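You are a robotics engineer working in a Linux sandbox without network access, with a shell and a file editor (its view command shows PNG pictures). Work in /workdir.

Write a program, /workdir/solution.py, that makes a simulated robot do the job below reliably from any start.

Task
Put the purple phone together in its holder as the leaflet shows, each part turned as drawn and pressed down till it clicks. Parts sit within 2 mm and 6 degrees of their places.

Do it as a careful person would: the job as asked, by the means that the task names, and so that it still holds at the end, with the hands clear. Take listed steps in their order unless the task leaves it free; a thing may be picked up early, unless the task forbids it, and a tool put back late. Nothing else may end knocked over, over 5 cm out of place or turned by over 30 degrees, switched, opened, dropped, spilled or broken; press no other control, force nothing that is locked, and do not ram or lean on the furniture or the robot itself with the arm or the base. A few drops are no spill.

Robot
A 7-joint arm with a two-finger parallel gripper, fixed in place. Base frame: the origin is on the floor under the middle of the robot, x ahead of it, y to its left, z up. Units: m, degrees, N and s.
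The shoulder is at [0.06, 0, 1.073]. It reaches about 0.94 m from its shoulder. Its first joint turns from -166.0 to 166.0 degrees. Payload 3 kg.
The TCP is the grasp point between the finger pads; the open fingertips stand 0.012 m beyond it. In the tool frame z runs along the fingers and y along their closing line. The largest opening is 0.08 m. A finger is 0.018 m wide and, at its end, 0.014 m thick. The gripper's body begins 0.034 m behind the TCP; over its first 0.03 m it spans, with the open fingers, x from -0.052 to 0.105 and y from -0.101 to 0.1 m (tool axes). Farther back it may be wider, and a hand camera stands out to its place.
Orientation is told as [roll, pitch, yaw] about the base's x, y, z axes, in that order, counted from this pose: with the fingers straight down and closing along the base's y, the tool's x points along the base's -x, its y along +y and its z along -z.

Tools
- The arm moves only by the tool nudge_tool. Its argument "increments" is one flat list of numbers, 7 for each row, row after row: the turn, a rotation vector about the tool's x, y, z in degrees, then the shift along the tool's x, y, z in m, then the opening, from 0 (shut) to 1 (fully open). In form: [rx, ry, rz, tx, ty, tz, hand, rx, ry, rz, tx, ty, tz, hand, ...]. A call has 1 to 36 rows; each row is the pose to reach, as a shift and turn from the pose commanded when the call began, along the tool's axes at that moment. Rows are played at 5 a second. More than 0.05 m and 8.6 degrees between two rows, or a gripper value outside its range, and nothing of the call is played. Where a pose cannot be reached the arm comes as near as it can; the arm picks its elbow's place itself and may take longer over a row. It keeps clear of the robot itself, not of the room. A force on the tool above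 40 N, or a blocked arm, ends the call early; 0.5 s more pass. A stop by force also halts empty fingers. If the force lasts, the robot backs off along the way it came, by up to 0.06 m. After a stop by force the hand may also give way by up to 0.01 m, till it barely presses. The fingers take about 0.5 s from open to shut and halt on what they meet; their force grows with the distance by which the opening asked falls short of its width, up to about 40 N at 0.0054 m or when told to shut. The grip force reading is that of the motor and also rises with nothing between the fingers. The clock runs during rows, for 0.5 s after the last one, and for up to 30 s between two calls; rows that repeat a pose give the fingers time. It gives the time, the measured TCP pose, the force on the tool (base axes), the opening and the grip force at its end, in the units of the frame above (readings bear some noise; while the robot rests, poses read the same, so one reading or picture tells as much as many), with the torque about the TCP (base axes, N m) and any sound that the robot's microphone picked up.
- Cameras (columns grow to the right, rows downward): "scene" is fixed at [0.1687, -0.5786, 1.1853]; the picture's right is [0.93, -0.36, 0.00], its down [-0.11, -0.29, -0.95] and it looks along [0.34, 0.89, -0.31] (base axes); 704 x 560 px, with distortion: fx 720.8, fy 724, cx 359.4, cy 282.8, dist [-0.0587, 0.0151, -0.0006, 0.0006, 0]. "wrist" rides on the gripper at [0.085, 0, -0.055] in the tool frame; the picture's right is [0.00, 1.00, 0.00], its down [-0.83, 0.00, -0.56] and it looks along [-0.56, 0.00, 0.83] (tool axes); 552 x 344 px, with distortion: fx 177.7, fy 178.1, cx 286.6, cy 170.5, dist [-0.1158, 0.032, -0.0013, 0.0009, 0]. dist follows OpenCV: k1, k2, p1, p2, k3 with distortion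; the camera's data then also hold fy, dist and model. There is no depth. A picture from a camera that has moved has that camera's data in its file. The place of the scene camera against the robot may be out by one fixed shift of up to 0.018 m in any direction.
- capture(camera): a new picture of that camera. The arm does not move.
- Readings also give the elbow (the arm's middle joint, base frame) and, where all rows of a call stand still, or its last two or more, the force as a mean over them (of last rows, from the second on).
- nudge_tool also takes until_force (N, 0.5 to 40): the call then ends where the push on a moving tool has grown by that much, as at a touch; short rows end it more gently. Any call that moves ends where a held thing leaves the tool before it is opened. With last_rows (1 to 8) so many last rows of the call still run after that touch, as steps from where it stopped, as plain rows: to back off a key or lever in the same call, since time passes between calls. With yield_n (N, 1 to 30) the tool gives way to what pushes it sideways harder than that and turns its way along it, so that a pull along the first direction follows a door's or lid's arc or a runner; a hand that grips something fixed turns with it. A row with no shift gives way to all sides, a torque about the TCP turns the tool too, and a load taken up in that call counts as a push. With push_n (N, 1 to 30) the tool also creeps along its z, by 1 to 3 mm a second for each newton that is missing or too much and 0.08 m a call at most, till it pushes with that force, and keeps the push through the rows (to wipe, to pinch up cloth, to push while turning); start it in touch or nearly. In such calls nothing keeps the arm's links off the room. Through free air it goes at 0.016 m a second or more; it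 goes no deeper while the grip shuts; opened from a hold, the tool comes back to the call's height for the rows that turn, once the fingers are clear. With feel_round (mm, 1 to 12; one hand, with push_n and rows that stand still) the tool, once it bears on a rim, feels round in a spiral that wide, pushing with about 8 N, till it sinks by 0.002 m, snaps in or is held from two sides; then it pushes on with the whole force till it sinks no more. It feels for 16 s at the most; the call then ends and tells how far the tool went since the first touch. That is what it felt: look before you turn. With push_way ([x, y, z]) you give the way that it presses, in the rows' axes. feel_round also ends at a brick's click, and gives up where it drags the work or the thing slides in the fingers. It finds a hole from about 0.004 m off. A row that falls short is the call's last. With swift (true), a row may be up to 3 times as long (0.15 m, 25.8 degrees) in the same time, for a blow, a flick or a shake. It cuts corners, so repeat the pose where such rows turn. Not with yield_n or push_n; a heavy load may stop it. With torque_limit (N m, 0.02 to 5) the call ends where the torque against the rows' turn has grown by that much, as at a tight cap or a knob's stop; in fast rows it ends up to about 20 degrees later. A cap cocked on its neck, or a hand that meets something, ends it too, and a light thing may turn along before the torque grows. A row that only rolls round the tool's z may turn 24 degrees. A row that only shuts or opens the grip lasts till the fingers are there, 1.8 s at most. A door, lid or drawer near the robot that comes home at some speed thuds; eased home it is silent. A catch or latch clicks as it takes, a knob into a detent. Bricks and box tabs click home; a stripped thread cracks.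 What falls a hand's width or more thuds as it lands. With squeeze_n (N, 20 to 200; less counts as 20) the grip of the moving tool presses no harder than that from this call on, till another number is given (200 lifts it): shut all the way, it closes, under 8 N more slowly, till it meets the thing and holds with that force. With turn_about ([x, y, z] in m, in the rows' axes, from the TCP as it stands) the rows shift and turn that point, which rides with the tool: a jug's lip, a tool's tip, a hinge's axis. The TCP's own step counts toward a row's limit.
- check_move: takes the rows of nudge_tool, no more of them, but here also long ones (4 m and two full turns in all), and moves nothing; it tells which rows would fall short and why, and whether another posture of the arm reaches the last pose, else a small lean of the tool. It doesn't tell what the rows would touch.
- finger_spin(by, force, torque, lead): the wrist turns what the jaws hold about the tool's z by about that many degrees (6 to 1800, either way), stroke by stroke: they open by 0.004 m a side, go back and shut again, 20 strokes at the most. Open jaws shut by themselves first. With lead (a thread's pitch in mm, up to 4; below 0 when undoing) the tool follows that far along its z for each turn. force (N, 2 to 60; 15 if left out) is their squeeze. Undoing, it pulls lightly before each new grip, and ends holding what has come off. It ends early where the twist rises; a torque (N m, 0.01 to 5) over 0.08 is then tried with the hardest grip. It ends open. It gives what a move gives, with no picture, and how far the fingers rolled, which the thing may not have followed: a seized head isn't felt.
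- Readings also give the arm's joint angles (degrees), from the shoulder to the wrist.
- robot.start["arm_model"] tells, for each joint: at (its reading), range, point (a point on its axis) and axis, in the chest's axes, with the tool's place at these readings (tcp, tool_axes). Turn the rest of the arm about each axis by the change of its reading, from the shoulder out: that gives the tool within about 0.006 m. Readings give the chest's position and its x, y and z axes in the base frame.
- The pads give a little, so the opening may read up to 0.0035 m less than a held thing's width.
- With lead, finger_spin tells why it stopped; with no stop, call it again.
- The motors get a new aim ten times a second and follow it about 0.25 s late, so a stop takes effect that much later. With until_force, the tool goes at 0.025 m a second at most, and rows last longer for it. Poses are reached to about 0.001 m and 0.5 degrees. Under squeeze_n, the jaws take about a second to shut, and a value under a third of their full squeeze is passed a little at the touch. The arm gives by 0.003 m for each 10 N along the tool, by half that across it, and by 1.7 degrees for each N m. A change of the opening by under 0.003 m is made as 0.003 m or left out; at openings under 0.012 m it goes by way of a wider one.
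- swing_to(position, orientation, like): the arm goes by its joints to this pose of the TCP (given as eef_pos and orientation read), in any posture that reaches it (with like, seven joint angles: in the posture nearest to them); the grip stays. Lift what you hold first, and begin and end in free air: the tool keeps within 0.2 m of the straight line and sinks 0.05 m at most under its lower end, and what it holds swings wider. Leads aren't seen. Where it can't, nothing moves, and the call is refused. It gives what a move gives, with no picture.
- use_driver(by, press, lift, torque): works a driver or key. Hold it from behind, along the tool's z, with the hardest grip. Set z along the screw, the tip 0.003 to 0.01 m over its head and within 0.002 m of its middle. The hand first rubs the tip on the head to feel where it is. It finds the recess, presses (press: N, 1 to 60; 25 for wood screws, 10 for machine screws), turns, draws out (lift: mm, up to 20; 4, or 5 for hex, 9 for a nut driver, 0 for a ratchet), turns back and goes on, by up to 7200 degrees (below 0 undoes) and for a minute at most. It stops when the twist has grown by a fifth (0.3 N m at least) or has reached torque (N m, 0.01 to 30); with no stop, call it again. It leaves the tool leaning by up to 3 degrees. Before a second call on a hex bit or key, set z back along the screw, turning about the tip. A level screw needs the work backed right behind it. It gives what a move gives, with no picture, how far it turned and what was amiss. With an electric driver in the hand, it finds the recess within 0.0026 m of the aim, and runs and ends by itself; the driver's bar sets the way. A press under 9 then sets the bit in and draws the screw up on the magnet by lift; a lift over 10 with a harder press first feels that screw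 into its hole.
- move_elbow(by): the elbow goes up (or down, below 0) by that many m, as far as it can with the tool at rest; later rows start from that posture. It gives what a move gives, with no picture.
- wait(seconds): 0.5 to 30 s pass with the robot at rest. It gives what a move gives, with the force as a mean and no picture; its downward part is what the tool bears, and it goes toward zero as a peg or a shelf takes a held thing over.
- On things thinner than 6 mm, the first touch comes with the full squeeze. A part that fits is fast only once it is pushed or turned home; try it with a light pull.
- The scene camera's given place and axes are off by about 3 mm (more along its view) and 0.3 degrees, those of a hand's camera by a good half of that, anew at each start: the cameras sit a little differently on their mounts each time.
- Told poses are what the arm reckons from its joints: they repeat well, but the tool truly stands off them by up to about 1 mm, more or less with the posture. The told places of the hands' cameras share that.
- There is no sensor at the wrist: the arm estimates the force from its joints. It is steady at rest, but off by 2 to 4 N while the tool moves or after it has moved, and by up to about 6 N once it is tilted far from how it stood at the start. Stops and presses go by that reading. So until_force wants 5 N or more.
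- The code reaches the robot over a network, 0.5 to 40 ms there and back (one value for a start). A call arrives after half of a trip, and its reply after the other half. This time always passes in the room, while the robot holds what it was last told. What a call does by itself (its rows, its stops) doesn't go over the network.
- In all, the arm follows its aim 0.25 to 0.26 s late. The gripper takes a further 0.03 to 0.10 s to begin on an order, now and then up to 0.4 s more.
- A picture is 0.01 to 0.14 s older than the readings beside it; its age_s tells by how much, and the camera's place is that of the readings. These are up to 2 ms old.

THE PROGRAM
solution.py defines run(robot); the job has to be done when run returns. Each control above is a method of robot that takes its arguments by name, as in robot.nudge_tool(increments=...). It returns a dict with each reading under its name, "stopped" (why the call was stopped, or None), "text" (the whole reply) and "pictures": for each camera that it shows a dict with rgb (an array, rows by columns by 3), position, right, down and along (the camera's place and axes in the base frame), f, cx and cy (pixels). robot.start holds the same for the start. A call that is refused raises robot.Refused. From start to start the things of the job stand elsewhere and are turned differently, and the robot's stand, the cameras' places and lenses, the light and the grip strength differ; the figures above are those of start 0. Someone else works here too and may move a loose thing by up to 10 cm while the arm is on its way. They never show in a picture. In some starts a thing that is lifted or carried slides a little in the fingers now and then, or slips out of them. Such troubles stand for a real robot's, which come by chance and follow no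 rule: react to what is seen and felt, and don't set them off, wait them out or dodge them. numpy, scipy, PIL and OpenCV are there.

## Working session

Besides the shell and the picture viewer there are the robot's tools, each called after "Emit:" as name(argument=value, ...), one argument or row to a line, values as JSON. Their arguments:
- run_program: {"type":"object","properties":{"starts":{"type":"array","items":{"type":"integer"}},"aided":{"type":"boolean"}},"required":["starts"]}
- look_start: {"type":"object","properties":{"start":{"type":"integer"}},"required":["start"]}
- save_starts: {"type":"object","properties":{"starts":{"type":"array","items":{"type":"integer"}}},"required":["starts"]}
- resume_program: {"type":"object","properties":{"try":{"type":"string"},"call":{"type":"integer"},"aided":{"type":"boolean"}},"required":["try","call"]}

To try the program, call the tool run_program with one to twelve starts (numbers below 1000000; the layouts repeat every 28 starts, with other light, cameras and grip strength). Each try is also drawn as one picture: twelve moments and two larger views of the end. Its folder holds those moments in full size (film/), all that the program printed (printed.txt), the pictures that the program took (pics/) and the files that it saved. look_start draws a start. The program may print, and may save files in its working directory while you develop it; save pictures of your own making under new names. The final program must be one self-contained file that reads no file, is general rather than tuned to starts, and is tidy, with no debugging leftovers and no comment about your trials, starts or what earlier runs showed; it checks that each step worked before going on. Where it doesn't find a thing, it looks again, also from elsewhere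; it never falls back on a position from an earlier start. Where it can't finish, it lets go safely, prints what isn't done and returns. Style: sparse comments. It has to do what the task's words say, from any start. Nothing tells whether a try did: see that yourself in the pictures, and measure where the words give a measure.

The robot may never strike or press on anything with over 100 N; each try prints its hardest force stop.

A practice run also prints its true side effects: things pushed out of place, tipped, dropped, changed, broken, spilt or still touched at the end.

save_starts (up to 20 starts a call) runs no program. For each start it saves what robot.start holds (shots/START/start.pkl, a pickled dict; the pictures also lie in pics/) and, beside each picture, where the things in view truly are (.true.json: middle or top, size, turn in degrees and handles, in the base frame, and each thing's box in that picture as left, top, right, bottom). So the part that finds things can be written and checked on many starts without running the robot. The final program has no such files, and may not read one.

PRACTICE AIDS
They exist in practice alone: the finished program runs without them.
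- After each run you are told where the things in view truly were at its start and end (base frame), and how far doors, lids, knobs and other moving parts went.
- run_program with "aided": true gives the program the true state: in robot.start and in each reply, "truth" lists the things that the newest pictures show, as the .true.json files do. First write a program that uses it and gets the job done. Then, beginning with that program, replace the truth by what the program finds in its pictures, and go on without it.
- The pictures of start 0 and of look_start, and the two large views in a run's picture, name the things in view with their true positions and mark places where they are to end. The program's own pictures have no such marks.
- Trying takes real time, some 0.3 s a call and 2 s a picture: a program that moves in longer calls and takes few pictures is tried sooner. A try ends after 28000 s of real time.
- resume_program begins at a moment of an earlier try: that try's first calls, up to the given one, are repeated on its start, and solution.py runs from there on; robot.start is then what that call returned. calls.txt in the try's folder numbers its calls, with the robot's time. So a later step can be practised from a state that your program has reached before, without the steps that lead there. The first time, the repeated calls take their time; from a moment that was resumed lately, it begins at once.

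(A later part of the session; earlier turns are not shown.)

```bash
cd /workdir && ./build.sh final && awk 'length>120 {print FILENAME": "FNR": "length}' solution.py; cat src/p6_job.py
```

```text
# ---------------------------------------------------------------- the job

CRUISE, CARRY = 20.0, 14.0  # heights of the fingertips in the phone's frame
CALIBRATION_VIEWS = [(-60, -25, 45), (-40, -32, 90), (40, -32, 90), (60, -25, 135), (85, 0, 180), (-10, 0, 180),
                     (60, 30, 225)]
PHONE_VIEWS = [(75, 0, 180), (0, 0, 180), (0, -40, 90)]
SEARCH_GRID = [(x, y) for x in range(-340, 400, 140) for y in (-110, 30)]
FIRMEST_PRESS = 31.0
MAT_SHIFT = 36.0               # well within the 5 cm by which a thing may end out of place
STEEP = 85                     # the pitch of a hand that lies on its side
POST_PITCHES = range(-19, 28)  # those at which it clears the parts on the other posts
FOLLOW = 0.7                   # the share of the fingers' way that a dragged part goes along
DRAG_STANCES = list(product((0, -5, 5, -9, 9), (0, -3, 3, -7, 7, -11, 11), range(0, 360, 90)))
ATTEMPTS, SETBACKS = 60, 14    # for each part


@dataclass
class Grip:
    tool: np.ndarray
    width: float
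    depth: float = 0.0      # how far the fingertips feel their way down beside a stray part
    grounded: bool = False  # they will meet the ground there
    usual: bool = True      # the part can go into the phone in this grip


@dataclass
class Drag:
    tool: np.ndarray        # the hand on the part
    spin: np.ndarray        # a turn on the spot, made first
    direction: np.ndarray
    length: float           # how far the way is free
    longest: float          # how far the fingers can go before they slide off the part
    awkward: float

    def after(self, distance):
        return frame(*distance * self.direction) @ self.spin

    def cost(self, distance):
        return distance + (distance + 20) * self.awkward / 4


def righting(part, held):
    """The pitch of the hand at which to let a part go so that it ends face up, and how far up its face then points."""
    def upward(pitch):
        return (hand_at(0, 0, 0, 0, pitch) @ held)[2, 2]

    for pitches, enough in ((POST_PITCHES, 0.5 if part.is_card else 0.9), ((-20, 35), 0.55), ((STEEP,), -2)):
        pitch = max(pitches, key=upward)
        if upward(pitch) > enough:
            return pitch, upward(pitch)


def squared(part, held):
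    """A part's pose in the tool's frame once the jaws have centred it and turned its sides to their own."""
    middle = frame(*part.body[:2], (part.body[5] + part.body[6]) / 2)
    sides = np.r_[held[:3, :3].T, -held[:3, :3].T]
    turn, _ = Rotation.align_vectors([(0, 1, 0)], [sides[sides[:, 1].argmax()]])
    x, _, z = (held @ middle)[:3, 3]
    return twist([x, 0, z, *(turn * Rotation.from_matrix(held[:3, :3])).as_rotvec(degrees=True)]) @ inv(middle)


def lowered(part, held, tool, spot, ground):
    """The tool, shifted to hold the part just over a spot, and to keep the fingers off the ground."""
    corners = apply(tool @ held, np.r_[part.footprint, part.footprint + (0, 0, part.body[6])])
    x, y, _ = spot[:3, 3] - apply(tool @ held, (0, 0, part.body[6] / 2))
    return frame(x, y, max(spot[2, 3] + 0.5 - corners[:, 2].min(), ground + 1 - lowest_tip(tool))) @ tool


class Job:
    def __init__(self, robot):
        self.robot, self.arm = robot, Arm(robot)
        self.mount = np.eye(4)
        self.phone = frame(450, 200, BENCH_GUESS)
        self.mats, self.homes = {}, {}
        self.levels = {name: [] for name in MATS}
        self.left = list(STEPS)
        self.misses = []     # where the fingers have failed to get hold of the part whose turn it is
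        self.tries = 0       # how often they have reached for it off its post
        self.perch = None    # the post on which that part should be standing
        self.left_at = None  # where else the hand has left it
        self.earlier = []    # views of the room as it was before that part was touched
        self.edge = None     # a spot on the table's front edge
        self.exposure, self.mat_drawn = 1.0, False

    # ---- getting about

    def raised(self, tool, height=CRUISE):
        return frame(z=max(0.0, self.phone[2, 3] + height - lowest_tip(tool))) @ tool

    def rise(self, height=CRUISE):
        above = self.raised(self.arm.aim, height)
        if above[2, 3] > self.arm.aim[2, 3] + 2:
            self.arm.move(above, pace=10, rest=0, touching=self.arm.width < 1 or self.arm.gap > 0)

    def travel(self, tool, gap):
        """Takes the empty hand to a pose, or to above it if it lies below the cruising height."""
        self.rise()
        self.arm.gap = min(gap, 80)
        self.arm.move(self.raised(tool))

    def look_from(self, tool, gap=80):
        self.travel(within_reach(self.raised(tool)), gap)
        reply = self.robot.capture(camera="wrist")
        keep(self, reply["pictures"]["wrist"])  #D
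        view = View(reply["pictures"]["wrist"], self.mount)
        view.hide_hand(self.arm.pose, self.arm.width)
        return view

    def overhead(self, spot, size):
        """A pose from which the camera looks down on all that lies within `size` of a spot."""
        tool = self.raised(spot @ camera_over(-15 - 0.4 * size, 0, 0.6 * size, 0))
        if stretch(tool) > REACH or abs(winding(tool)) > 130:
            pitch = 20 if stretch(tool) > REACH - 60 else 0
            tool = frame(*spot[:3, 3], azimuth(spot) + 160) @ hand_at(57, 0, 0.7 * size, 0, pitch)
        return tool

    # ---- the work place

    def survey(self, spot):
        return self.look_from(spot @ camera_over(0, -170, 260, 90))

    def first_views(self):
        yield View(self.robot.start["pictures"]["scene"])
        for bearing in (30, 65, 0, 100):
            yield self.survey(frame(yaw=bearing) @ frame(600, 0, BENCH_GUESS + 20, -90))

    def find_holder(self):
        for guess, likely in map(between_mats, self.first_views()):
            log("guess", xyz(guess), likely)  #D
            if likely > 0.12:
                view = self.survey(guess)
                pose, _ = search([view], HOLDER, guess, 100, np.arange(-30, 31, 3), None, 2.5)
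                self.phone, score = refine([view], HOLDER, pose, [5, 5, 0, 0, 0, 3])
                log("survey", xyz(self.phone), score)  #D
                if score > 0.45:
                    return
        raise Trouble("the holder was not found")

    def touch_pad(self):
        spot = self.phone @ hand_at(0, 0, 0, 90)
        self.travel(spot, 0)
        self.arm.move(self.raised(spot, 6), pace=5)
        if not self.arm.feel_down(self.phone[2, 3] - 15, step=1.5, force=7):
            raise Trouble("the holder's pad was not felt")
        self.phone = at_height(self.phone, lowest_tip(self.arm.pose) + 0.2)

    def calibrate(self):
        """Finds the holder and the camera's true place on the hand from views all round the holder."""
        def seen_by(view, guess):
            return inv(view.pose @ twist(guess[6:])) @ self.phone @ twist(guess[:6])

        for height in (38, 50):
            views = [self.look_from(self.phone @ camera_over(x, y, height, heading))
                     for x, y, heading in CALIBRATION_VIEWS]
            values, score = fit(views, HOLDER, seen_by, [5, 5, 0, 0, 0, 2, 3, 3, 3, 0.3, 0.3, 0.3], (5.0, 2.5, 0.7))
            self.phone, self.mount = self.phone @ twist(values[:6]), self.mount @ twist(values[6:])
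            log("calibrated", xyz(self.phone), values, score)  #D
            if score > 0.3:
                return
        raise Trouble("the holder could not be measured")

    def find_mat(self, name):
        known = [self.mats[name]] if name in self.mats else []
        around = self.mats.get(name, self.phone @ frame(240 if name == "small" else -230, -30, POST_TOP))
        for stand in (self.phone, around):
            view = self.survey(stand)
            found = [search([view], laid_mat(name, parts), around, 160, np.arange(-44, 45, 2), "table", 3)
                     for parts in (self.left, self.left[1:])]
            fits = [refine([view], [MATS[name]], guess, [5, 5, 0, 0, 0, 3])
                    for guess in known + [pose for pose, likely in found if likely > 0.5]]
            pose, score = max(fits, key=lambda result: result[1], default=(None, 0))
            log(name, [s for _, s in found], pose is not None and xyz(inv(self.phone) @ pose), score)  #D
            if score > 0.35:
                self.mats[name] = pose
                return
        if not known:
            raise Trouble(f"the mat with the {name} parts was not found")

    def find_table_edge(self, spot):
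        """Finds the table's front edge, where the green of its top ends, on either side of a spot."""
        strip, ticks = self.phone @ frame((inv(self.phone) @ spot)[0, 3], -250, TABLE), np.arange(-90, 90, 0.5)
        photo, seen = self.look_from(strip @ camera_over(30, 40, 0, 180)).from_above(strip, ticks)
        counts = seen & (abs(abs(ticks) - 28) < 17) & (blur(np.float32(is_blue(photo)), 6) < 0.02)
        green = np.ma.array(photo @ [-1, 2, -1], mask=~counts).mean(1).filled(np.nan)
        rises = np.nan_to_num(np.convolve(green, [1] * 6 + [0] + [-1] * 6, "same") / 6)[6:-6]
        log("  edge", ticks[rises.argmax() + 6] - 250, rises.max(), np.sort(rises)[-14])  #D
        if rises.max() > 8:
            self.edge = strip @ frame(0, ticks[rises.argmax() + 6])

    def post(self, part):
        x, y, turn = part.rest
        return self.mats[part.mat] @ self.homes.get(part.name, frame(x, y, 0, turn))

    def seat(self, part):
        return self.phone @ frame(*part.seat)

    def relief(self, posts=True):
        """All that stands on the table, other than the part whose turn it is."""
        things = [(pose, [MATS[name]]) for name, pose in self.mats.items()] + [(self.phone, HOLDER)]
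        things += [(self.post(part), post_under(part)) for part in STEPS if posts]
        things += [(self.post(part), part.shape) for part in self.left[1:]]
        things += [(self.seat(part), part.shape) for part in STEPS if part not in self.left]
        things += [(self.phone, BAY_GUIDES)] * (STEPS[0] not in self.left)
        things += [(self.edge, [slab(900, 100, 0, -10, "", y=-51)])] * (self.edge is not None)
        return Relief(things, self.phone[2, 3] + TABLE)

    # ---- finding a part

    def find_on_post(self, part, post):
        gap = round(part.width) + 5
        view = self.look_from(self.overhead(post @ frame(yaw=part.grip[3]), part.size), gap)
        pose, score = search([view], part.shape, post, 12, np.arange(-9, 10, 3), "mat", max(0.5, part.size / 60))
        log("  search", xyz(inv(post) @ pose), score)  #D
        if score < 0.38 or apart(pose, post) > 7:
            return None
        views = [view, self.look_from(self.usual_grip(part, pose), gap)]
        pose, score = refine(views, part.shape, pose, [2, 2, 1, 0, 0, 4])
        log("  refine", xyz(inv(post) @ pose), score, truth(self, part, pose))  #D
        if score < 0.13 or apart(pose, post) > 7 or abs(pose[2, 3] - post[2, 3]) > 2.5:
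            return None
        self.levels[part.mat].append(pose[2, 3])
        pose = at_height(pose, np.median(self.levels[part.mat] + [post[2, 3]] * 2))
        self.homes.setdefault(part.name, inv(self.mats[part.mat]) @ pose)
        return pose

    def lookouts(self, part):
        """Two spots from which the part's whole way to the phone is in view."""
        if part.mat == "large":
            return [self.phone @ frame(-20, -20, POST_TOP), frame(*self.post(part)[:3, 3], yaw_of(self.phone))]
        return [self.phone @ frame(20, -60, POST_TOP), self.mats["small"] @ frame(-20, -80)]

    def overviews(self, spots):
        return [self.look_from(self.overhead(spot @ frame(0, -25, 0, 90), 150)) for spot in spots]

    def swarm(self, skin, views, spot, reach):
        room = self.relief(posts=False)
        witnesses = [Witness(view, skin, spot, reach + skin.size + 8, room, self.earlier, self.exposure)
                     for view in views]
        return Swarm(skin, witnesses, self.relief(), self.arm.dice)

    def readings(self, part, views, pose, middle):
        """Poses that fit much the same outline: the one found, the face turned down, and the face's pattern up."""
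        step, centred = max(0.5, part.size / 45), pose @ frame(*middle)
        turned = centred @ twist([0, 0, 0, 180, 0, 0])
        up, down = sorted((centred, turned), key=tilt_of)
        yield pose
        if part.size < 30:
            yield (turned if 50 < tilt_of(pose) < 130 else down) @ frame(*-middle)
        planes = [up] * int(8 < tilt_of(up) < 50) + [levelled(up) @ frame(z=z) for z in (-3, -1.5, 0, 1.5)]
        turns = np.arange(-180, 180, 6) if part.size < 30 else np.arange(-6, 7, 2)
        yield max((search(views, part.shape, plane @ frame(*-middle), 4 + part.size / 8, turns, None, step)
                   for plane in planes), key=lambda found: found[1])[0]

    def polish(self, part, views, pose, relief):
        """Lays the part's edges onto the views; gives its pose and how well edges and pattern agree."""
        lying, rough = part.lying_at(pose)
        tilted, _ = refine(views, lying.shape, rough, [2, 2, 2, 7, 7, 5], scales=(3.0, 1.5, 0.7))
        under = relief.under(apply(tilted, lying.footprint))
        flat = np.ptp(under) == 0 and abs(tilted[2, 3] - under.max()) < 3 and tilt_of(tilted) < 20
        if flat or tilt_of(tilted) < 6:
            fitted, edges = refine(views, lying.shape, levelled(tilted), [2, 2, 2, 0, 0, 3])
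        else:
            fitted, edges = refine(views, lying.shape, tilted, [1, 1, 1, 2, 2, 2], scales=(0.7,))
        face = 0.3 if lying.tumbled else search(views, part.shape, fitted, 1, (0,), None, max(0.5, part.size / 45))[1]
        if flat:
            fitted = at_height(fitted, under.max())
        self.feat = edges, face, flat  #D
        return fitted @ inv(rough) @ pose, 0.8 * edges + 0.45 * (face - 0.3)

    def inspect(self, part, skin, spot, wide_views):
        """A close look from three sides at what may be the part; gives how sure that is, and its pose."""
        spot, reach = frame(*spot[:3, 3], yaw_of(self.phone)), 8 + 0.6 * part.size
        views = [self.look_from(self.overhead(spot @ frame(yaw=180), 1.5 * part.size + 12))]
        views += [self.look_from(spot @ frame(yaw=heading) @ camera_over(-45 - 0.5 * part.size, 0, 8 + part.size, 0))
                  for heading in (135, 45)]
        swarm = self.swarm(skin, views + wide_views, spot, reach)
        found = [(0.0, swarm.search(spot, reach, 5000))]
        self.feats = []  #D
        for guess in self.readings(part, views, found[0][1], skin.middle):
            pose, agreement = self.polish(part, views, guess, swarm.relief)
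            found.append((swarm.rate(pose) + agreement, pose))
            self.feats.append((pose, swarm.rate(pose), *self.feat, guess, swarm.rate(guess)))  #D
            log("    reading", xyz(inv(self.phone) @ pose), tilt_of(pose), "R", swarm.rate(guess), swarm.rate(pose), "S F", *self.feat)  #D
        return max(found, key=lambda reading: reading[0])

    def on_bench(self, spot):
< truncated lines 289-405 >
...quare) + np.arange(0, 360, 45):
            course = frame(*top[:3, 3], bearing)
            steps = np.arange(300)[:, None, None] * course[:3, 0]
            tips = relief.under(top[:3, 3] + 2.6 * course[:3, 0] + steps)[:, 0] < relief.under(top[:3, 3]) - 1
            for turn in {0, wrap(bearing - yaw_of(pose), 180) * part.is_card}:
                spin = top @ frame(yaw=turn) @ inv(top)
                moved = apply(spin, outline) + steps
                ends = tips | (moved[..., 2] - relief.under(moved) < sunk - 1).any(1)
                for ahead, aside, heading in DRAG_STANCES:
                    tool = course @ hand_at(ahead, aside, 0, heading)
                    sweep = [top @ frame(yaw=-share * turn) @ inv(top) @ tool for share in (1, 0.7, 0.35, 0)]
                    if stretch(tool) < FULL_REACH and all(
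                            abs(winding(hand)) < 130 and relief.clearance(apply(hand, soles)) > -0.1 for hand in sweep):
                        fingers = apply(tool, soles) + steps
                        length = np.r_[ends | (relief.under(fingers) > top[2, 3] + 0.1).any(1), True].argmax()
                        askew = abs(wrap(bearing - yaw_of(pose) - turn, 180)) / 20 + heading % 180 / 4
                        awkward = ahead ** 2 / 8 + (2 * aside ** 2 + askew if part.is_card else aside ** 2 / 10)
                        yield Drag(sweep[0], spin, course[:3, 0], length, 36 - 2.8 * ahead, awkward)

    def choose_drag(self, part, pose, relief):
        """The shortest drag to where the part can be gripped, a card over an edge; else one towards open ground."""
        def room(drag, distance):
            middle = (drag.after(FOLLOW * distance) @ pose)[:3, 3]
            return np.mean(relief.under(middle + flat_grid(np.arange(-24, 25, 3))) < middle[2] + 1)

        def can_grip(drag, distance):
            moved = drag.after(distance) @ pose
            if not part.is_card:
                moved = at_height(levelled(moved), np.median(relief.under(apply(moved, part.footprint))))
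            return self.free_grip(part, moved, relief) is not None

        ways = {}
        for drag in sorted(self.drags(part, pose, relief), key=lambda drag: drag.awkward):
            same_way = ways.setdefault((*drag.direction, *drag.spin[0]), [])
            same_way += [drag] * all(drag.length > other.length for other in same_way)
        plans = []
        for drag in sum(ways.values(), []):
            goals = [drag.length] if part.is_card else range(4, min(drag.length, 32), 4)
            if (goal := next((goal for goal in goals if can_grip(drag, goal)), None)) is not None:
                plans.append((drag.cost(goal), drag, goal if part.is_card else min(goal + 8, drag.length)))
            plans += [(1200 - 900 * room(drag, goal) + 0.3 * drag.cost(goal), drag, goal)
                      for goal in range(6, min(drag.length - 2, 33), 4)]
        if not plans:
            raise Trouble(f"there is no room for the fingers beside the {part.name}")
        _, drag, goal = min(plans, key=lambda plan: plan[0] * self.arm.dice.uniform(0.9, 1.1))
        log("  drag", _, goal, yaw_of(drag.spin), drag.awkward, inv(self.phone)[:2, :3] @ drag.direction)  #D
        return drag, min(goal, drag.longest)

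    def make_room(self, part, pose, relief):
        arm, (drag, distance) = self.arm, self.choose_drag(part, pose, relief)
        self.travel(drag.tool, 0)
        arm.move(frame(z=3 + part.size * np.sin(np.radians(tilt_of(pose)))) @ drag.tool, pace=5, until_force=8)
        arm.feel_down(lowest_tip(drag.tool) - 3, step=0.5, force=1.8)
        down = at_height(arm.aim, arm.pose[2, 3] - 1)
        arm.move(down, drag.after(0) @ down, drag.after(distance) @ down, pace=0.7, touching=True)
        self.left_at = None if arm.stopped else drag.after(FOLLOW * distance) @ pose
        self.rise()
        log("  slid", "to", xyz(inv(self.phone) @ drag.after(distance) @ pose), truth(self, part, drag.after(distance) @ pose))  #D

    def draw_mat_nearer(self):
        """Slides the large mat a little towards the table's front, holding it by the chassis's empty post."""
        post, self.mat_drawn = self.post(STEPS[0]), True
        tool = post @ hand_at(0, 0, -4, 180)
        self.travel(tool, 72)
        self.arm.move(tool, pace=4, until_force=10)
        self.arm.set_fingers(0)
        log("  post width", self.arm.width)  #D
        self.arm.move(post @ frame(0, -MAT_SHIFT) @ inv(post) @ tool, pace=3)
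        self.let_go()
        self.mats["large"] = self.mats["large"] @ frame(0, -MAT_SHIFT)
        self.find_mat("large")

    def pick(self, part, pose, grip):
        """Grips the part and lifts it; returns the pose of its own frame in the tool's."""
        arm = self.arm
        above = grip.tool @ frame(z=-grip.depth - 1.5) if grip.depth else grip.tool
        self.travel(grip.tool @ frame(z=-20) if grip.depth else above, round(grip.width) + 5)
        gently = 11 <= grip.width < 30 and not grip.grounded
        if gently:
            arm.trim_fingers(grip.width + 5.27)
        if grip.depth:
            arm.move(above, pace=3, until_force=8)
        arm.settle(above, 0.4)
        if grip.depth:
            gently &= not arm.feel_down(lowest_tip(grip.tool) + (-2 if grip.grounded else 0.4))
            log("  felt", lowest_tip(arm.pose) - lowest_tip(grip.tool), gently)  #D
            if lowest_tip(arm.pose) - lowest_tip(grip.tool) > (1 if part.is_card else max(2.5, grip.depth / 2)):
                raise Trouble(f"the fingers do not get down beside the {part.name}")
            if part.is_card and gently:  # right up to the edge that it overhangs
                arm.move(arm.aim @ frame(np.clip((inv(arm.pose) @ pose)[0, 3], -2, 2)), pace=1, touching=True)
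        # A thin part is easily kicked over, so the jaws first stop just short of it.
        if gently:
            arm.stroke(arm.width - 5)
        w1 = arm.width  #D
        arm.set_fingers(0)
        log("  gripped", grip.width, arm.width, w1, truth(self, part, pose))  #D
        if not -2.6 - 0.004 * tilt_of(pose) * grip.width < arm.width - grip.width < 1.5:
            raise Trouble(f"the {part.name} is not held by its sides")
        held = squared(part, inv(arm.pose) @ pose) @ twist(part.upright)
        self.rise(CARRY + part.size * np.sin(np.radians(tilt_of(pose))))
        return held

    def route(self, part, held):
        """Stops that keep a small part over clear ground: between the posts, then along the front of the holder."""
        if part.size > 30:
            return []
        mat, (x, y, turn), stops = self.mats[part.mat], part.rest, []
        round_front = part.seat[0] < 40
        if apart(self.arm.aim @ held, self.post(part)) < 10 and (x > -60 or round_front):
            lane = min(y + 26, 21)
            way_out = next((row for row in (21, -30) if row <= lane + 1 and (
                not round_front or (inv(self.phone) @ mat @ frame(-120, row))[1, 3] < -65)), -82)
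            column = min(x - 15, -54)
            stops = [mat @ frame(*place, 0, turn) for place in (
                (x - 15, lane), (column, lane), (column, way_out), (-125 if round_front else -100, way_out))]
        if round_front and apart(self.arm.aim @ held, self.seat(part)) > 90:
            stops.append(self.phone @ frame(part.seat[0], -80))
        return [stop @ inv(held) for stop in stops]

    def carry(self, *stops):
        height = max(CARRY, lowest_tip(self.arm.aim) - self.phone[2, 3])
        self.arm.move(*[frame(z=self.phone[2, 3] + height - lowest_tip(stop)) @ stop for stop in stops], pace=24)

    def place(self, part, held):
        tool = self.raised(self.seat(part) @ frame(z=1.4) @ inv(held), part.floor)
        if part.is_card:
            soles = apply(tool, sole_points(self.arm.width + 5, 1))
            tool = frame(z=max(0.5 - self.relief().clearance(soles), 0)) @ tool
        self.carry(*self.route(part, held), tool)
        log("  held", self.arm.width, truth(self, part, self.arm.pose @ held))  #D
        self.arm.settle(tool, 0.22, part.size)
        log("  release", self.arm.width, xyz(inv(self.seat(part)) @ self.arm.pose @ held))  #D
        self.let_go()
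        log("  placed", truth(self, part, self.seat(part)))  #D

    def put_down(self, part, held, pitch):
        """Puts a part on its post, or on the large post that has room for any, to be gripped anew."""
        post = self.post(STEPS[0] if part.mat == "large" else part)
        tool = hand_at(0, 0, 0, yaw_of(post @ inv(held)), pitch)
        turn = min(sorted(range(-180, 180, 10), key=abs),
                   key=lambda turn: max(abs(winding(frame(*post[:3, 3], turn) @ tool)), 135))
        tool = within_reach(lowered(part, held, frame(yaw=turn) @ tool, post, post[2, 3] - 8))
        self.carry(tool)
        self.arm.move(tool, pace=4, touching=True, until_force=10)
        self.let_go()
        if part.mat == "large":  # how deep it sits on that post has to be seen
            self.left_at = post
        else:
            self.perch = post @ frame(yaw=turn)
        log("  put back", pitch, truth(self, part, post))  #D

    def turn_over(self, part, held, pitch):
        """Sets a tumbled part down leaning so that it falls face up, or lets it roll out of a hand on its side."""
        spot = self.mats["small"] @ frame(-65, 21) if part.is_card else self.phone @ frame(45, -112, TABLE)
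        if pitch == STEEP:
            upright, tipped, low = (spot @ hand_at(0, 0, z, 160, p) for z, p in ((70, 0), (90, STEEP), (56, STEEP)))
        else:
            low = lowered(part, held, spot @ hand_at(0, 0, 0, 90, pitch), spot @ frame(z=1), spot[2, 3])
            upright, tipped = spot @ hand_at(0, 0, 45, 90), frame(z=30) @ low
        self.carry(upright)
        self.arm.move(upright, tipped)
        try:
            self.arm.move(low, pace=5, touching=True, until_force=10)
            self.arm.set_fingers(self.arm.width + 12)
        finally:
            self.arm.move(tipped, upright, pace=15)
        log("  turned over", pitch, truth(self, part, self.phone))  #D

    def let_go(self):
        self.arm.set_fingers(max(12.5, self.arm.width + 5))
        self.rise()

    def press(self, part):
        """Presses with the shut fingers till the part clicks; tells whether it is home."""
        spot = self.phone @ hand_at(*part.press, part.grip[3])
        self.travel(spot, 0)
        self.arm.set_fingers(0)
        for wary in (True,) * 6 + (False,):
            if not self.arm.bear_down(spot, 5 if part is STEPS[0] else FIRMEST_PRESS, wary):
                break
        proud = lowest_tip(self.arm.pose) - lowest_tip(spot)
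        self.rise()
        return self.check_chassis(proud) if part is STEPS[0] else self.arm.clicked

    def check_chassis(self, proud):
        """The chassis has no catch: it is home when it lies flat on the pad, and then it tells the phone's place."""
        views = [self.look_from(self.phone @ camera_over(x, y, CRUISE, heading)) for x, y, heading in PHONE_VIEWS]
        pose, score = refine(views, CHASSIS_MARKS, self.phone, [2, 2, 1, 0, 0, 1])
        offset = untwist(inv(self.phone) @ pose)
        log("phone", offset, score, proud)  #D
        if score < 0.3 or proud > 1 or np.abs(offset).max() > 1.8:
            return False
        self.phone = at_height(pose, self.phone[2, 3])
        return True

    def put_in(self, part, held):
        self.place(part, held)
        return self.arm.clicked or self.press(part)

    def advance(self, part, attempt, before):
        """Brings the part a step nearer to its place from wherever it lies; tells whether it is home."""
        perch, self.perch = self.perch, None
        standing = None if perch is None else self.find_on_post(part, perch)
        lying, pose = self.hunt(part) if standing is None else (part, standing)
        if not self.earlier:
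            for view in before:
                view.hide(lying.shape, pose)
            self.earlier = before
        tool = self.usual_grip(part, pose)
        if stretch(tool) > FULL_REACH and part.mat == "large" and part is not STEPS[0] and not self.mat_drawn:
            self.draw_mat_nearer()
            self.perch = self.post(part)
            return False
        if standing is not None and stretch(tool) <= FULL_REACH:
            return self.put_in(part, self.pick(part, pose, Grip(tool, part.width)))
        if part.is_card and pose[2, 3] < self.phone[2, 3] + TABLE + 1.5:
            self.find_table_edge(pose)
        relief = self.relief()
        grip = self.free_grip(lying, pose, relief, 0.7 * min(self.tries, 3))
        seated = not lying.tumbled and apart(pose, self.seat(part)) < 1.2 and tilt_of(pose) < 8
        if seated and (attempt % 3 == 1 or grip is None):
            return self.press(part)
        if grip is None:
            self.make_room(lying, pose, relief)
            return False
        log("  free grip", untwist(inv(pose) @ grip.tool @ TIP @ twist([0, 0, 0, 0, 180, 0])), grip.width, grip.depth, grip.grounded, "U" if grip.usual else "")  #D
        self.tries += 1
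        self.misses.append(pose)
        held = self.pick(lying, pose, grip)
        self.misses.pop()
        seating = self.seat(part) @ inv(held)
        if grip.usual or part.is_card and tilt_of(seating) > 176 and abs(winding(seating)) < 135:
            return self.put_in(part, held)
        pitch, _ = righting(part, held)
        (self.put_down if pitch in POST_PITCHES else self.turn_over)(part, held, pitch)
        return False

    def install(self, part):
        log(part.name)  #D
        post, setbacks = self.post(part), 0
        before = self.overviews(self.lookouts(part))
        self.earlier, self.exposure = [], max(view.exposure for view in before)
        self.perch, self.misses, self.tries, self.arm.last_shut, self.arm.clicked = post, [], 0, post, False
        for attempt in range(ATTEMPTS):
            try:
                if self.advance(part, attempt, before):
                    return
            except Trouble as trouble:
                log("  TROUBLE", trouble, truth(self, part, self.phone))  #D
                self.let_go()
                setbacks += 4 if isinstance(trouble, NotFound) else 1
                if self.arm.clicked:
                    return
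                if setbacks > SETBACKS:
                    raise
        raise Trouble(f"the {part.name} would not go home")

    def run(self):
        try:
            self.find_holder()
            self.touch_pad()
            self.calibrate()
            for name in MATS:
                self.find_mat(name)
            for part in STEPS:
                self.install(part)
                self.left.remove(part)
        except (Trouble, self.robot.Refused) as trouble:
            print(f"Stopped: {trouble}. Not fitted: {', '.join(part.name for part in self.left)}.")
        self.let_go()
        self.arm.move(frame(z=150) @ within_reach(self.arm.aim), touching=True)


def run(robot):
    Job(robot).run()
```

```bash
cd /workdir && cat src/p5_arm.py src/p3_parts.py
```

```text
# ---------------------------------------------------------------- the arm

SHOULDER = np.array([60.0, 0.0, 1073.0])
REACH, FULL_REACH = 695.0, 712.0  # from the shoulder to the wrist, at ease and at most
TIP = frame(z=12)
CAMERA_OFFSET = 85.0
STIFFNESS = 2.1  # N for each mm that the hand is held back


class Trouble(Exception):
    """A step did not work."""


class NotFound(Trouble):
    """A search of the whole bench came to nothing."""


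def hand_at(x, y, z, heading, pitch=0.0):
    """The tool's pose with the fingertips at x, y, z; the camera trails the heading."""
    return frame(x, y, z, heading) @ twist([0, 0, 0, 0, 180 + pitch, 0]) @ inv(TIP)


def camera_over(x, y, z, heading):
    return frame(x, y, z, heading) @ hand_at(CAMERA_OFFSET, 0, 0, 0)


def lowest_tip(tool):
    return apply(tool @ TIP, [(-9, 0, 0), (9, 0, 0)])[:, 2].min()


def sole_points(opening, margin):
    """Points in the tool's frame that cover the ends of both fingers, and a margin round them."""
    across = np.linspace(opening / 2 - 1, opening / 2 + 14.5 + margin, 9)
    return np.array([(x, side * y, 12) for x in np.linspace(-9 - margin, 9 + margin, 11) for y in across
                     for side in (-1, 1)])


def stretch(tool):
    """How far the arm's wrist is from its shoulder."""
    out = apply(tool, [0, 0, -207]) - SHOULDER
    across = out - (out @ tool[:3, 2]) * tool[:3, 2]
    return np.linalg.norm(out - 88 * across / np.linalg.norm(across))


def outward(tool):
    direction = tool[:2, 3] - SHOULDER[:2]
    return direction / np.linalg.norm(direction)


def azimuth(tool):
    return np.degrees(np.arctan2(*outward(tool)[::-1]))


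def within_reach(tool, reach=REACH):
    while stretch(tool) > reach:
        tool = frame(*-5 * outward(tool)) @ tool
    return tool


def winding(tool):
    """How far the arm's last joint is from the middle of its range."""
    return wrap(azimuth(tool) - yaw_of(tool) + 45)


def path(start, end, pace):
    turn = azimuth(end) - azimuth(start) - winding(end) + winding(start)
    lean = untwist(frame(yaw=-turn) @ end @ inv(start))[3:]
    shift = end[:3, 3] - start[:3, 3]
    count = int(max(np.linalg.norm(shift) / pace, (abs(turn) + np.linalg.norm(lean)) / 8)) + 1
    poses = []
    for share in np.arange(1, count + 1) / count:
        pose = frame(yaw=turn * share) @ twist([0, 0, 0, *lean * share]) @ start
        pose[:3, 3] = start[:3, 3] + shift * share
        poses.append(within_reach(pose, max(REACH, stretch(start), stretch(end)) + 1))
    return poses


class Arm:
    """Moves to absolute poses by keeping track of the pose last commanded."""

    def __init__(self, robot):
        self.robot, self.dice, self.clicked = robot, np.random.default_rng(0), False
        self.read(robot.start)
        self.aim, self.gap = self.pose, min(self.width, 80.0)
        self.last_shut = self.pose  # where the fingers last held or pressed something

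    def read(self, reply):
        self.pose = frame(*np.array(reply["eef_pos"]) * 1000)
        self.pose[:3, :3] = Rotation.from_euler("xyz", reply["orientation"], degrees=True).as_matrix() * [-1, 1, -1]
        self.width = reply["gripper_width"] * 1000
        self.push = reply.get("mean force", reply["force"])[2]
        self.clicked |= any(sound in str(reply.get("heard")) for sound in ("snap", "click"))
        self.stopped = reply.get("stopped")
        self.reply = reply  #D
        if self.stopped or reply.get("heard") or "reach" in reply["text"]: log("   >>", self.stopped and self.stopped[:60], reply.get("heard"), [l[-60:] for l in reply["text"].split("\n") if "reach" in l], reply["force"], reply["joint angles"])  #D

    def play(self, poses, touching=False, **options):
        """Plays one row for each pose; a stop is a trouble unless a touch is expected."""
        rows = [untwist(inv(self.aim) @ pose) for pose in poses]
        increments = [float(value) for row in rows for value in (*row[3:], *row[:3] / 1000, self.gap / 80)]
        self.read(self.robot.nudge_tool(increments=increments, **options))
        if self.gap == 0:
            self.last_shut = self.pose
        lag = untwist(inv(poses[-1]) @ self.pose)
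        if self.stopped:
            self.aim = self.pose
        else:
            self.aim = poses[-1] @ twist(lag * (0 if touching else 0.3 if np.abs(lag).max() < 1.5 else 1))
        if self.stopped and not touching:
            raise Trouble(self.stopped)

    def move(self, *stops, pace=35.0, rest=1, **options):
        poses = [pose for start, end in zip((self.aim, *stops), stops) for pose in path(start, end, pace)]
        if len(poses) + rest > 36:
            self.play(poses[:30], **options)
            poses = path(self.aim, stops[-1], pace)[:36 - rest]
        self.play(poses + poses[-1:] * rest, **options)

    def settle(self, target, tolerance, radius=0.0):
        """The joints come to rest in coarse steps, so the aim is varied a little till the fingertips land well."""
        aim = target
        for attempt in range(12):
            self.move(aim, pace=10, rest=2)
            error = (self.pose @ TIP - target @ TIP)[:3, 3] * [1, 1, 0.5]
            miss = np.linalg.norm([*error, 0.6 * radius * np.radians(wrap(yaw_of(self.pose) - yaw_of(target)))])
            if miss < tolerance * (1 + 0.08 * attempt) or error[2] > 0.6:
                break
            aim = target @ TIP @ twist(self.dice.normal(0, [0.05, 0.05, 0.15, 0.12, 0.12, 0.06])) @ inv(TIP)
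        log("   settle", attempt + 1, untwist(inv(target) @ self.pose), self.push)  #D
        if apart(self.pose, target) > 3:
            raise Trouble("the hand did not reach its place")

    def feel_down(self, lowest, step=0.7, force=2.7):
        """Lowers the fingertips till they bear on something or are at the height `lowest`.

        The force reading drifts, so the amount by which the hand is held back counts as much.
        """
        self.play([self.aim] * 2)
        slack = self.push
        while self.push - slack + STIFFNESS * (self.pose - self.aim)[2, 3] < 2 * force and not self.stopped:
            if max(lowest_tip(self.aim), lowest_tip(self.pose) - 0.5) < lowest:
                return False
            self.play([self.aim @ frame(z=step)] * 3, touching=True)
        return True

    def bear_down(self, spot, firmest, wary):
        """Presses in growing steps till a click; tells whether it left off because the thing gave way without one.

        A thing that lies loose at the bottom of its pocket may kick back if it is pressed further.
        """
        self.move(frame(z=3.5) @ spot, pace=10, rest=3, touching=True)
        slack, force, depth, lag = self.push, 0.0, -1.8, 0.0
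        trace = []  #D
        while not self.clicked and depth < 20:
            depth += 0.5 + 0.13 * max(force - 2, 0)
            self.play([frame(*-0.2 * max(depth, 0) * outward(spot), -depth) @ spot] * 3, touching=True)
            force, proud = self.push - slack, lowest_tip(self.pose) - lowest_tip(spot)
            trace.append("%.1f/%.0f" % (proud, force))  #D
            if self.stopped or wary and lag > 0.8 and proud + depth < lag - 0.1:
                log("  press" if self.clicked else "  gave", self.clicked, " ".join(trace))  #D
                return not self.clicked
            lag = proud + depth
            if min(force, 1.5 * STIFFNESS * lag) > min(firmest, 10 if proud > 2.4 else firmest):
                break
        log("  press", self.clicked, " ".join(trace))  #D
        return False

    def set_fingers(self, gap, squeeze=20):
        self.gap = float(np.clip(gap, 0, 80))
        self.play([self.aim], touching=True, squeeze_n=squeeze)

    def stroke(self, *gaps):
        increments = [float(value) for gap in gaps for value in (0, 0, 0, 0, 0, 0, gap / 80)]
        self.read(self.robot.nudge_tool(increments=increments, squeeze_n=200))
        self.gap = gaps[-1]
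        return self.width - self.gap

    def trim_fingers(self, gap):
        """The jaws move in whole millimetres from where they stand; long quick strokes give them a new fraction."""
        for attempt, strokes in enumerate([[]] + [[80], [30, 5], [80, 80]] * 12):
            first = wrap(self.stroke(*strokes, gap + 3), 1)
            if abs(first) < 0.3:
                second = self.stroke(gap)
                if abs(second) < 0.45 and abs(first + second) / 2 < 0.08 + 0.003 * attempt:
                    break
        else:
            self.stroke(gap)
        self.gap = self.width
PALETTE = dict(
    silver=(94, 93, 84), yellow=(153, 121, 19), black=(28, 28, 27), pink=(122, 81, 63), grey=(46, 47, 41),
    green=(21, 65, 38), gold=(120, 95, 40), steel=(95, 95, 92), teal=(16, 46, 54), chip=(30, 31, 30),
    tin=(63, 71, 70), white=(149, 148, 140), orange=(143, 81, 21), blue=(40, 64, 92), lens=(29, 30, 29),
    glass=(36, 37, 38), red=(127, 39, 35), copper=(89, 60, 37), brass=(105, 84, 51), navy=(37, 37, 44),
    purple=(56, 37, 73), lilac=(86, 71, 97), slate=(33, 37, 41), mat=(1, 85, 120), table=(105, 121, 105),
    olive=(44, 63, 51))


@dataclass(frozen=True)
class Part:
    """The phone's frame has its origin on the holder's pad and the holder's arrow at -x; a part's lies on its foot."""

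    name: str
    mat: str
    rest: tuple     # x, y and turn of its labelled post on the mat
    seat: tuple     # x, y and z in the phone, once it is home
    grip: tuple     # x, y and z of the fingertips in the part's frame, and the hand's heading
    width: float    # between the fingers
    floor: float    # z in the phone above which the fingertips clear its neighbours
    press: tuple    # x, y and z in the phone of the spot to press, once it is home
    tumbled: list = None        # its shape while it does not lie right side up
    upright: tuple = (0,) * 6   # its own frame as seen from that shape's

    @property
    def shape(self):
        return self.tumbled or SHAPES[self.name]

    @property
    def body(self):
        return max(self.shape, key=lambda layer: layer[2] * layer[3])

    @property
    def size(self):
        return radius_of(self.shape)

    @property
    def is_card(self):
        return self.name in ("memory card", "micro sim")

    def nearest_twin(self, pose, yaw):
        """Of the poses in which the part looks the same, the one that is turned most nearly by `yaw`."""
        looks = [sorted(np.round([layer[:7] for layer in shifted(self.shape, 0, 0, 90 * k)], 2).tolist())
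                 for k in range(4)]
        twins = [pose @ frame(yaw=90 * k) for k in range(4) if looks[k] == looks[0]]
        return min(twins, key=lambda twin: abs(wrap(yaw_of(twin) - yaw)))

    def lying_at(self, pose):
        """The part and its pose, told anew with the side that is down as its foot."""
        turns = [twist([0, 0, 0, *angles, 0]) for angles in ((0, 0), (0, 180), (90, 0), (-90, 0), (0, 90), (0, -90))]
        turn, solids = min(turns, key=lambda turn: tilt_of(pose @ inv(turn))), []
        if turn is turns[0]:
            return self, pose
        for x, y, length, width, radius, foot, top, colour in self.shape:
            ends = apply(turn, [(x - length / 2, y - width / 2, foot), (x + length / 2, y + width / 2, top)]).round(3)
            solids += [(ends.min(0), ends.max(0), radius if turn is turns[1] else 0.3, colour)] * (top > foot)
        base = min(low[2] for low, *_ in solids)
        shape = [(*(low + high)[:2] / 2, *(high - low)[:2], radius, low[2] - base, high[2] - base, colour)
                 for low, high, radius, colour in sorted(solids, key=lambda solid: solid[1][2])]
        upright = frame(z=-base) @ turn
        return replace(self, tumbled=shape, upright=tuple(untwist(upright))), pose @ inv(upright)

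    @property
    def footprint(self):
        """Points that cover the part's underside."""
        return np.array([(x + i * (a / 2 + 0.5), y + j * (b / 2 + 0.5), 0) for x, y, a, b, *_ in self.shape
                         for i in np.linspace(-1, 1, 2 + int(a / 5)) for j in np.linspace(-1, 1, 2 + int(b / 5))])


STEPS = [
    Part("chassis", "large", (0, -94, 0), (0, 0, 0), (0, 0, -3, 180), 66, -5, (9, 8.85, 2.4)),
    Part("port board", "small", (-81, 46, 0), (57.5, -14.8, 2.3), (2.5, 0, -2.3, 180), 25.5, 4.6, (60, -14.7, 6.6)),
    Part("logic board", "large", (0, 0, 0), (-4, 0, 2.4), (2, -21, -2.3, 180), 16, 4.6, (-8, -21, 5.3)),
    Part("headphone module", "small", (81, 46, 0), (-61.5, 15.75, 2.4), (0, 0, -1.5, 90), 10, 5.9, (-61.5, 17, 6.5)),
    Part("ear speaker", "small", (27, 46, 0), (-61.5, 0, 2.4), (0, 0, -1.5, 90), 8, 5.9, (-61.5, 0, 6.5)),
    Part("selfie camera", "small", (-27, 46, 0), (-61.5, -16, 2.4), (0, 0, -2, 90), 9, 5.9, (-61.5, -18, 6.7)),
    Part("coin motor", "small", (-27, -4, 0), (57.5, 23.6, 2.3), (2.5, 0, -1.5, 180), 9, 5.3, (60, 24, 6.3)),
    Part("speaker block", "small", (-81, -4, 0), (57.9, 8.3, 2.4), (2, 0, -0.5, 180), 16, 7.2, (59, 8.3, 7.3)),
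    Part("square shield", "small", (-81, -56, 0), (-43, 17, 4.5), (0, 0, -2, 180), 19, 5.9, (-43, 18, 6.6)),
    Part("zoom camera", "small", (81, -4, 0), (-43, -3, 4.5), (0, 0, -2, 180), 10, 7.2, (-43, -3, 8.6)),
    Part("wide camera", "small", (27, -4, 0), (-43, -19, 4.5), (0, -3, -2, 90), 12, 7.2, (-43, -21, 8.4)),
    Part("memory card", "small", (81, -56, 0), (30, -21, 5.3), (-3.5, 0, -2.4, 180), 11, 6.9, (30, -27, 6.4)),
    Part("micro sim", "small", (27, -56, 0), (11.5, -21, 5.3), (0, 0, -2.4, 180), 12, 6.9, (11.5, -21, 6.4)),
    Part("long shield", "small", (-27, -56, 0), (-15, -21, 4), (6, 0, -2, 180), 12, 5.9, (-15, -27, 6.5)),
    Part("link board", "small", (-81, -108, 0), (48.5, -21, 3.9), (0, -3, -1.8, 90), 15, 7, (52, -24, 6.2)),
    Part("pouch battery", "small", (-54, 108, 0), (9, 8.85, 2.5), (0, 0, -1.5, 180), 38, 7.1, (9, 8.85, 6.8)),
    Part("antenna cover", "small", (-27, -108, -90), (-61.5, 0, 2.4), (0, 0, 1, 180), 50, 4.6, (-61.5, 0, 8)),
    Part("charging coil", "small", (54, 108, 0), (9, 8.85, 7), (0, 0, -2.8, 180), 38, 7.4, (9, 8.85, 7.9)),
    Part("back shell", "large", (0, 96, 0), (0, 0, 4.3), (0, 0, 0, 180), 66, 4, (0, 0, 9.5)),
    Part("camera bezel", "small", (27, -108, 90), (-43, -11, 9.5), (0, 0, -2, 90), 17, 10.5, (-43, -11, 11.6)),
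]
MATS = {"small": slab(222, 288, 7, -8, "mat", foot=-11), "large": slab(178, 288, 7, -8, "mat", foot=-11)}
BAY_GUIDES = [slab(9, 9, 0, 7.7, "silver", 9 + 35 * i, 8.85 + 16 * j) for i, j in CORNERS]
POST_TOP, TABLE = -2.8, -13.8
BENCH_GUESS = 754.0


def shifted(shape, x, y, turn=0, z=0):
    """A shape moved by x, y, z after a turn by a multiple of 90 degrees."""
    pose, across = frame(x, y, 0, turn), round(turn / 90) % 2
    return [(*apply(pose, [cx, cy, 0])[:2], *((b, a) if across else (a, b)), radius, foot + z, top + z, colour)
            for cx, cy, a, b, radius, foot, top, colour in shape]


def laid_mat(name, parts):
    return [MATS[name]] + [layer for part in parts if part.mat == name for layer in shifted(part.shape, *part.rest)]


def post_under(part):
    layers = [layer for layer in part.shape if layer[5] == 0 or layer is part.body]
    return [slab(a - inset, b - inset, 0, foot, "mat", x, y, -8) for x, y, a, b, _, foot, *_ in layers
            if (inset := max(min(a, b) / 4, 2.5)) < min(a, b)]
```

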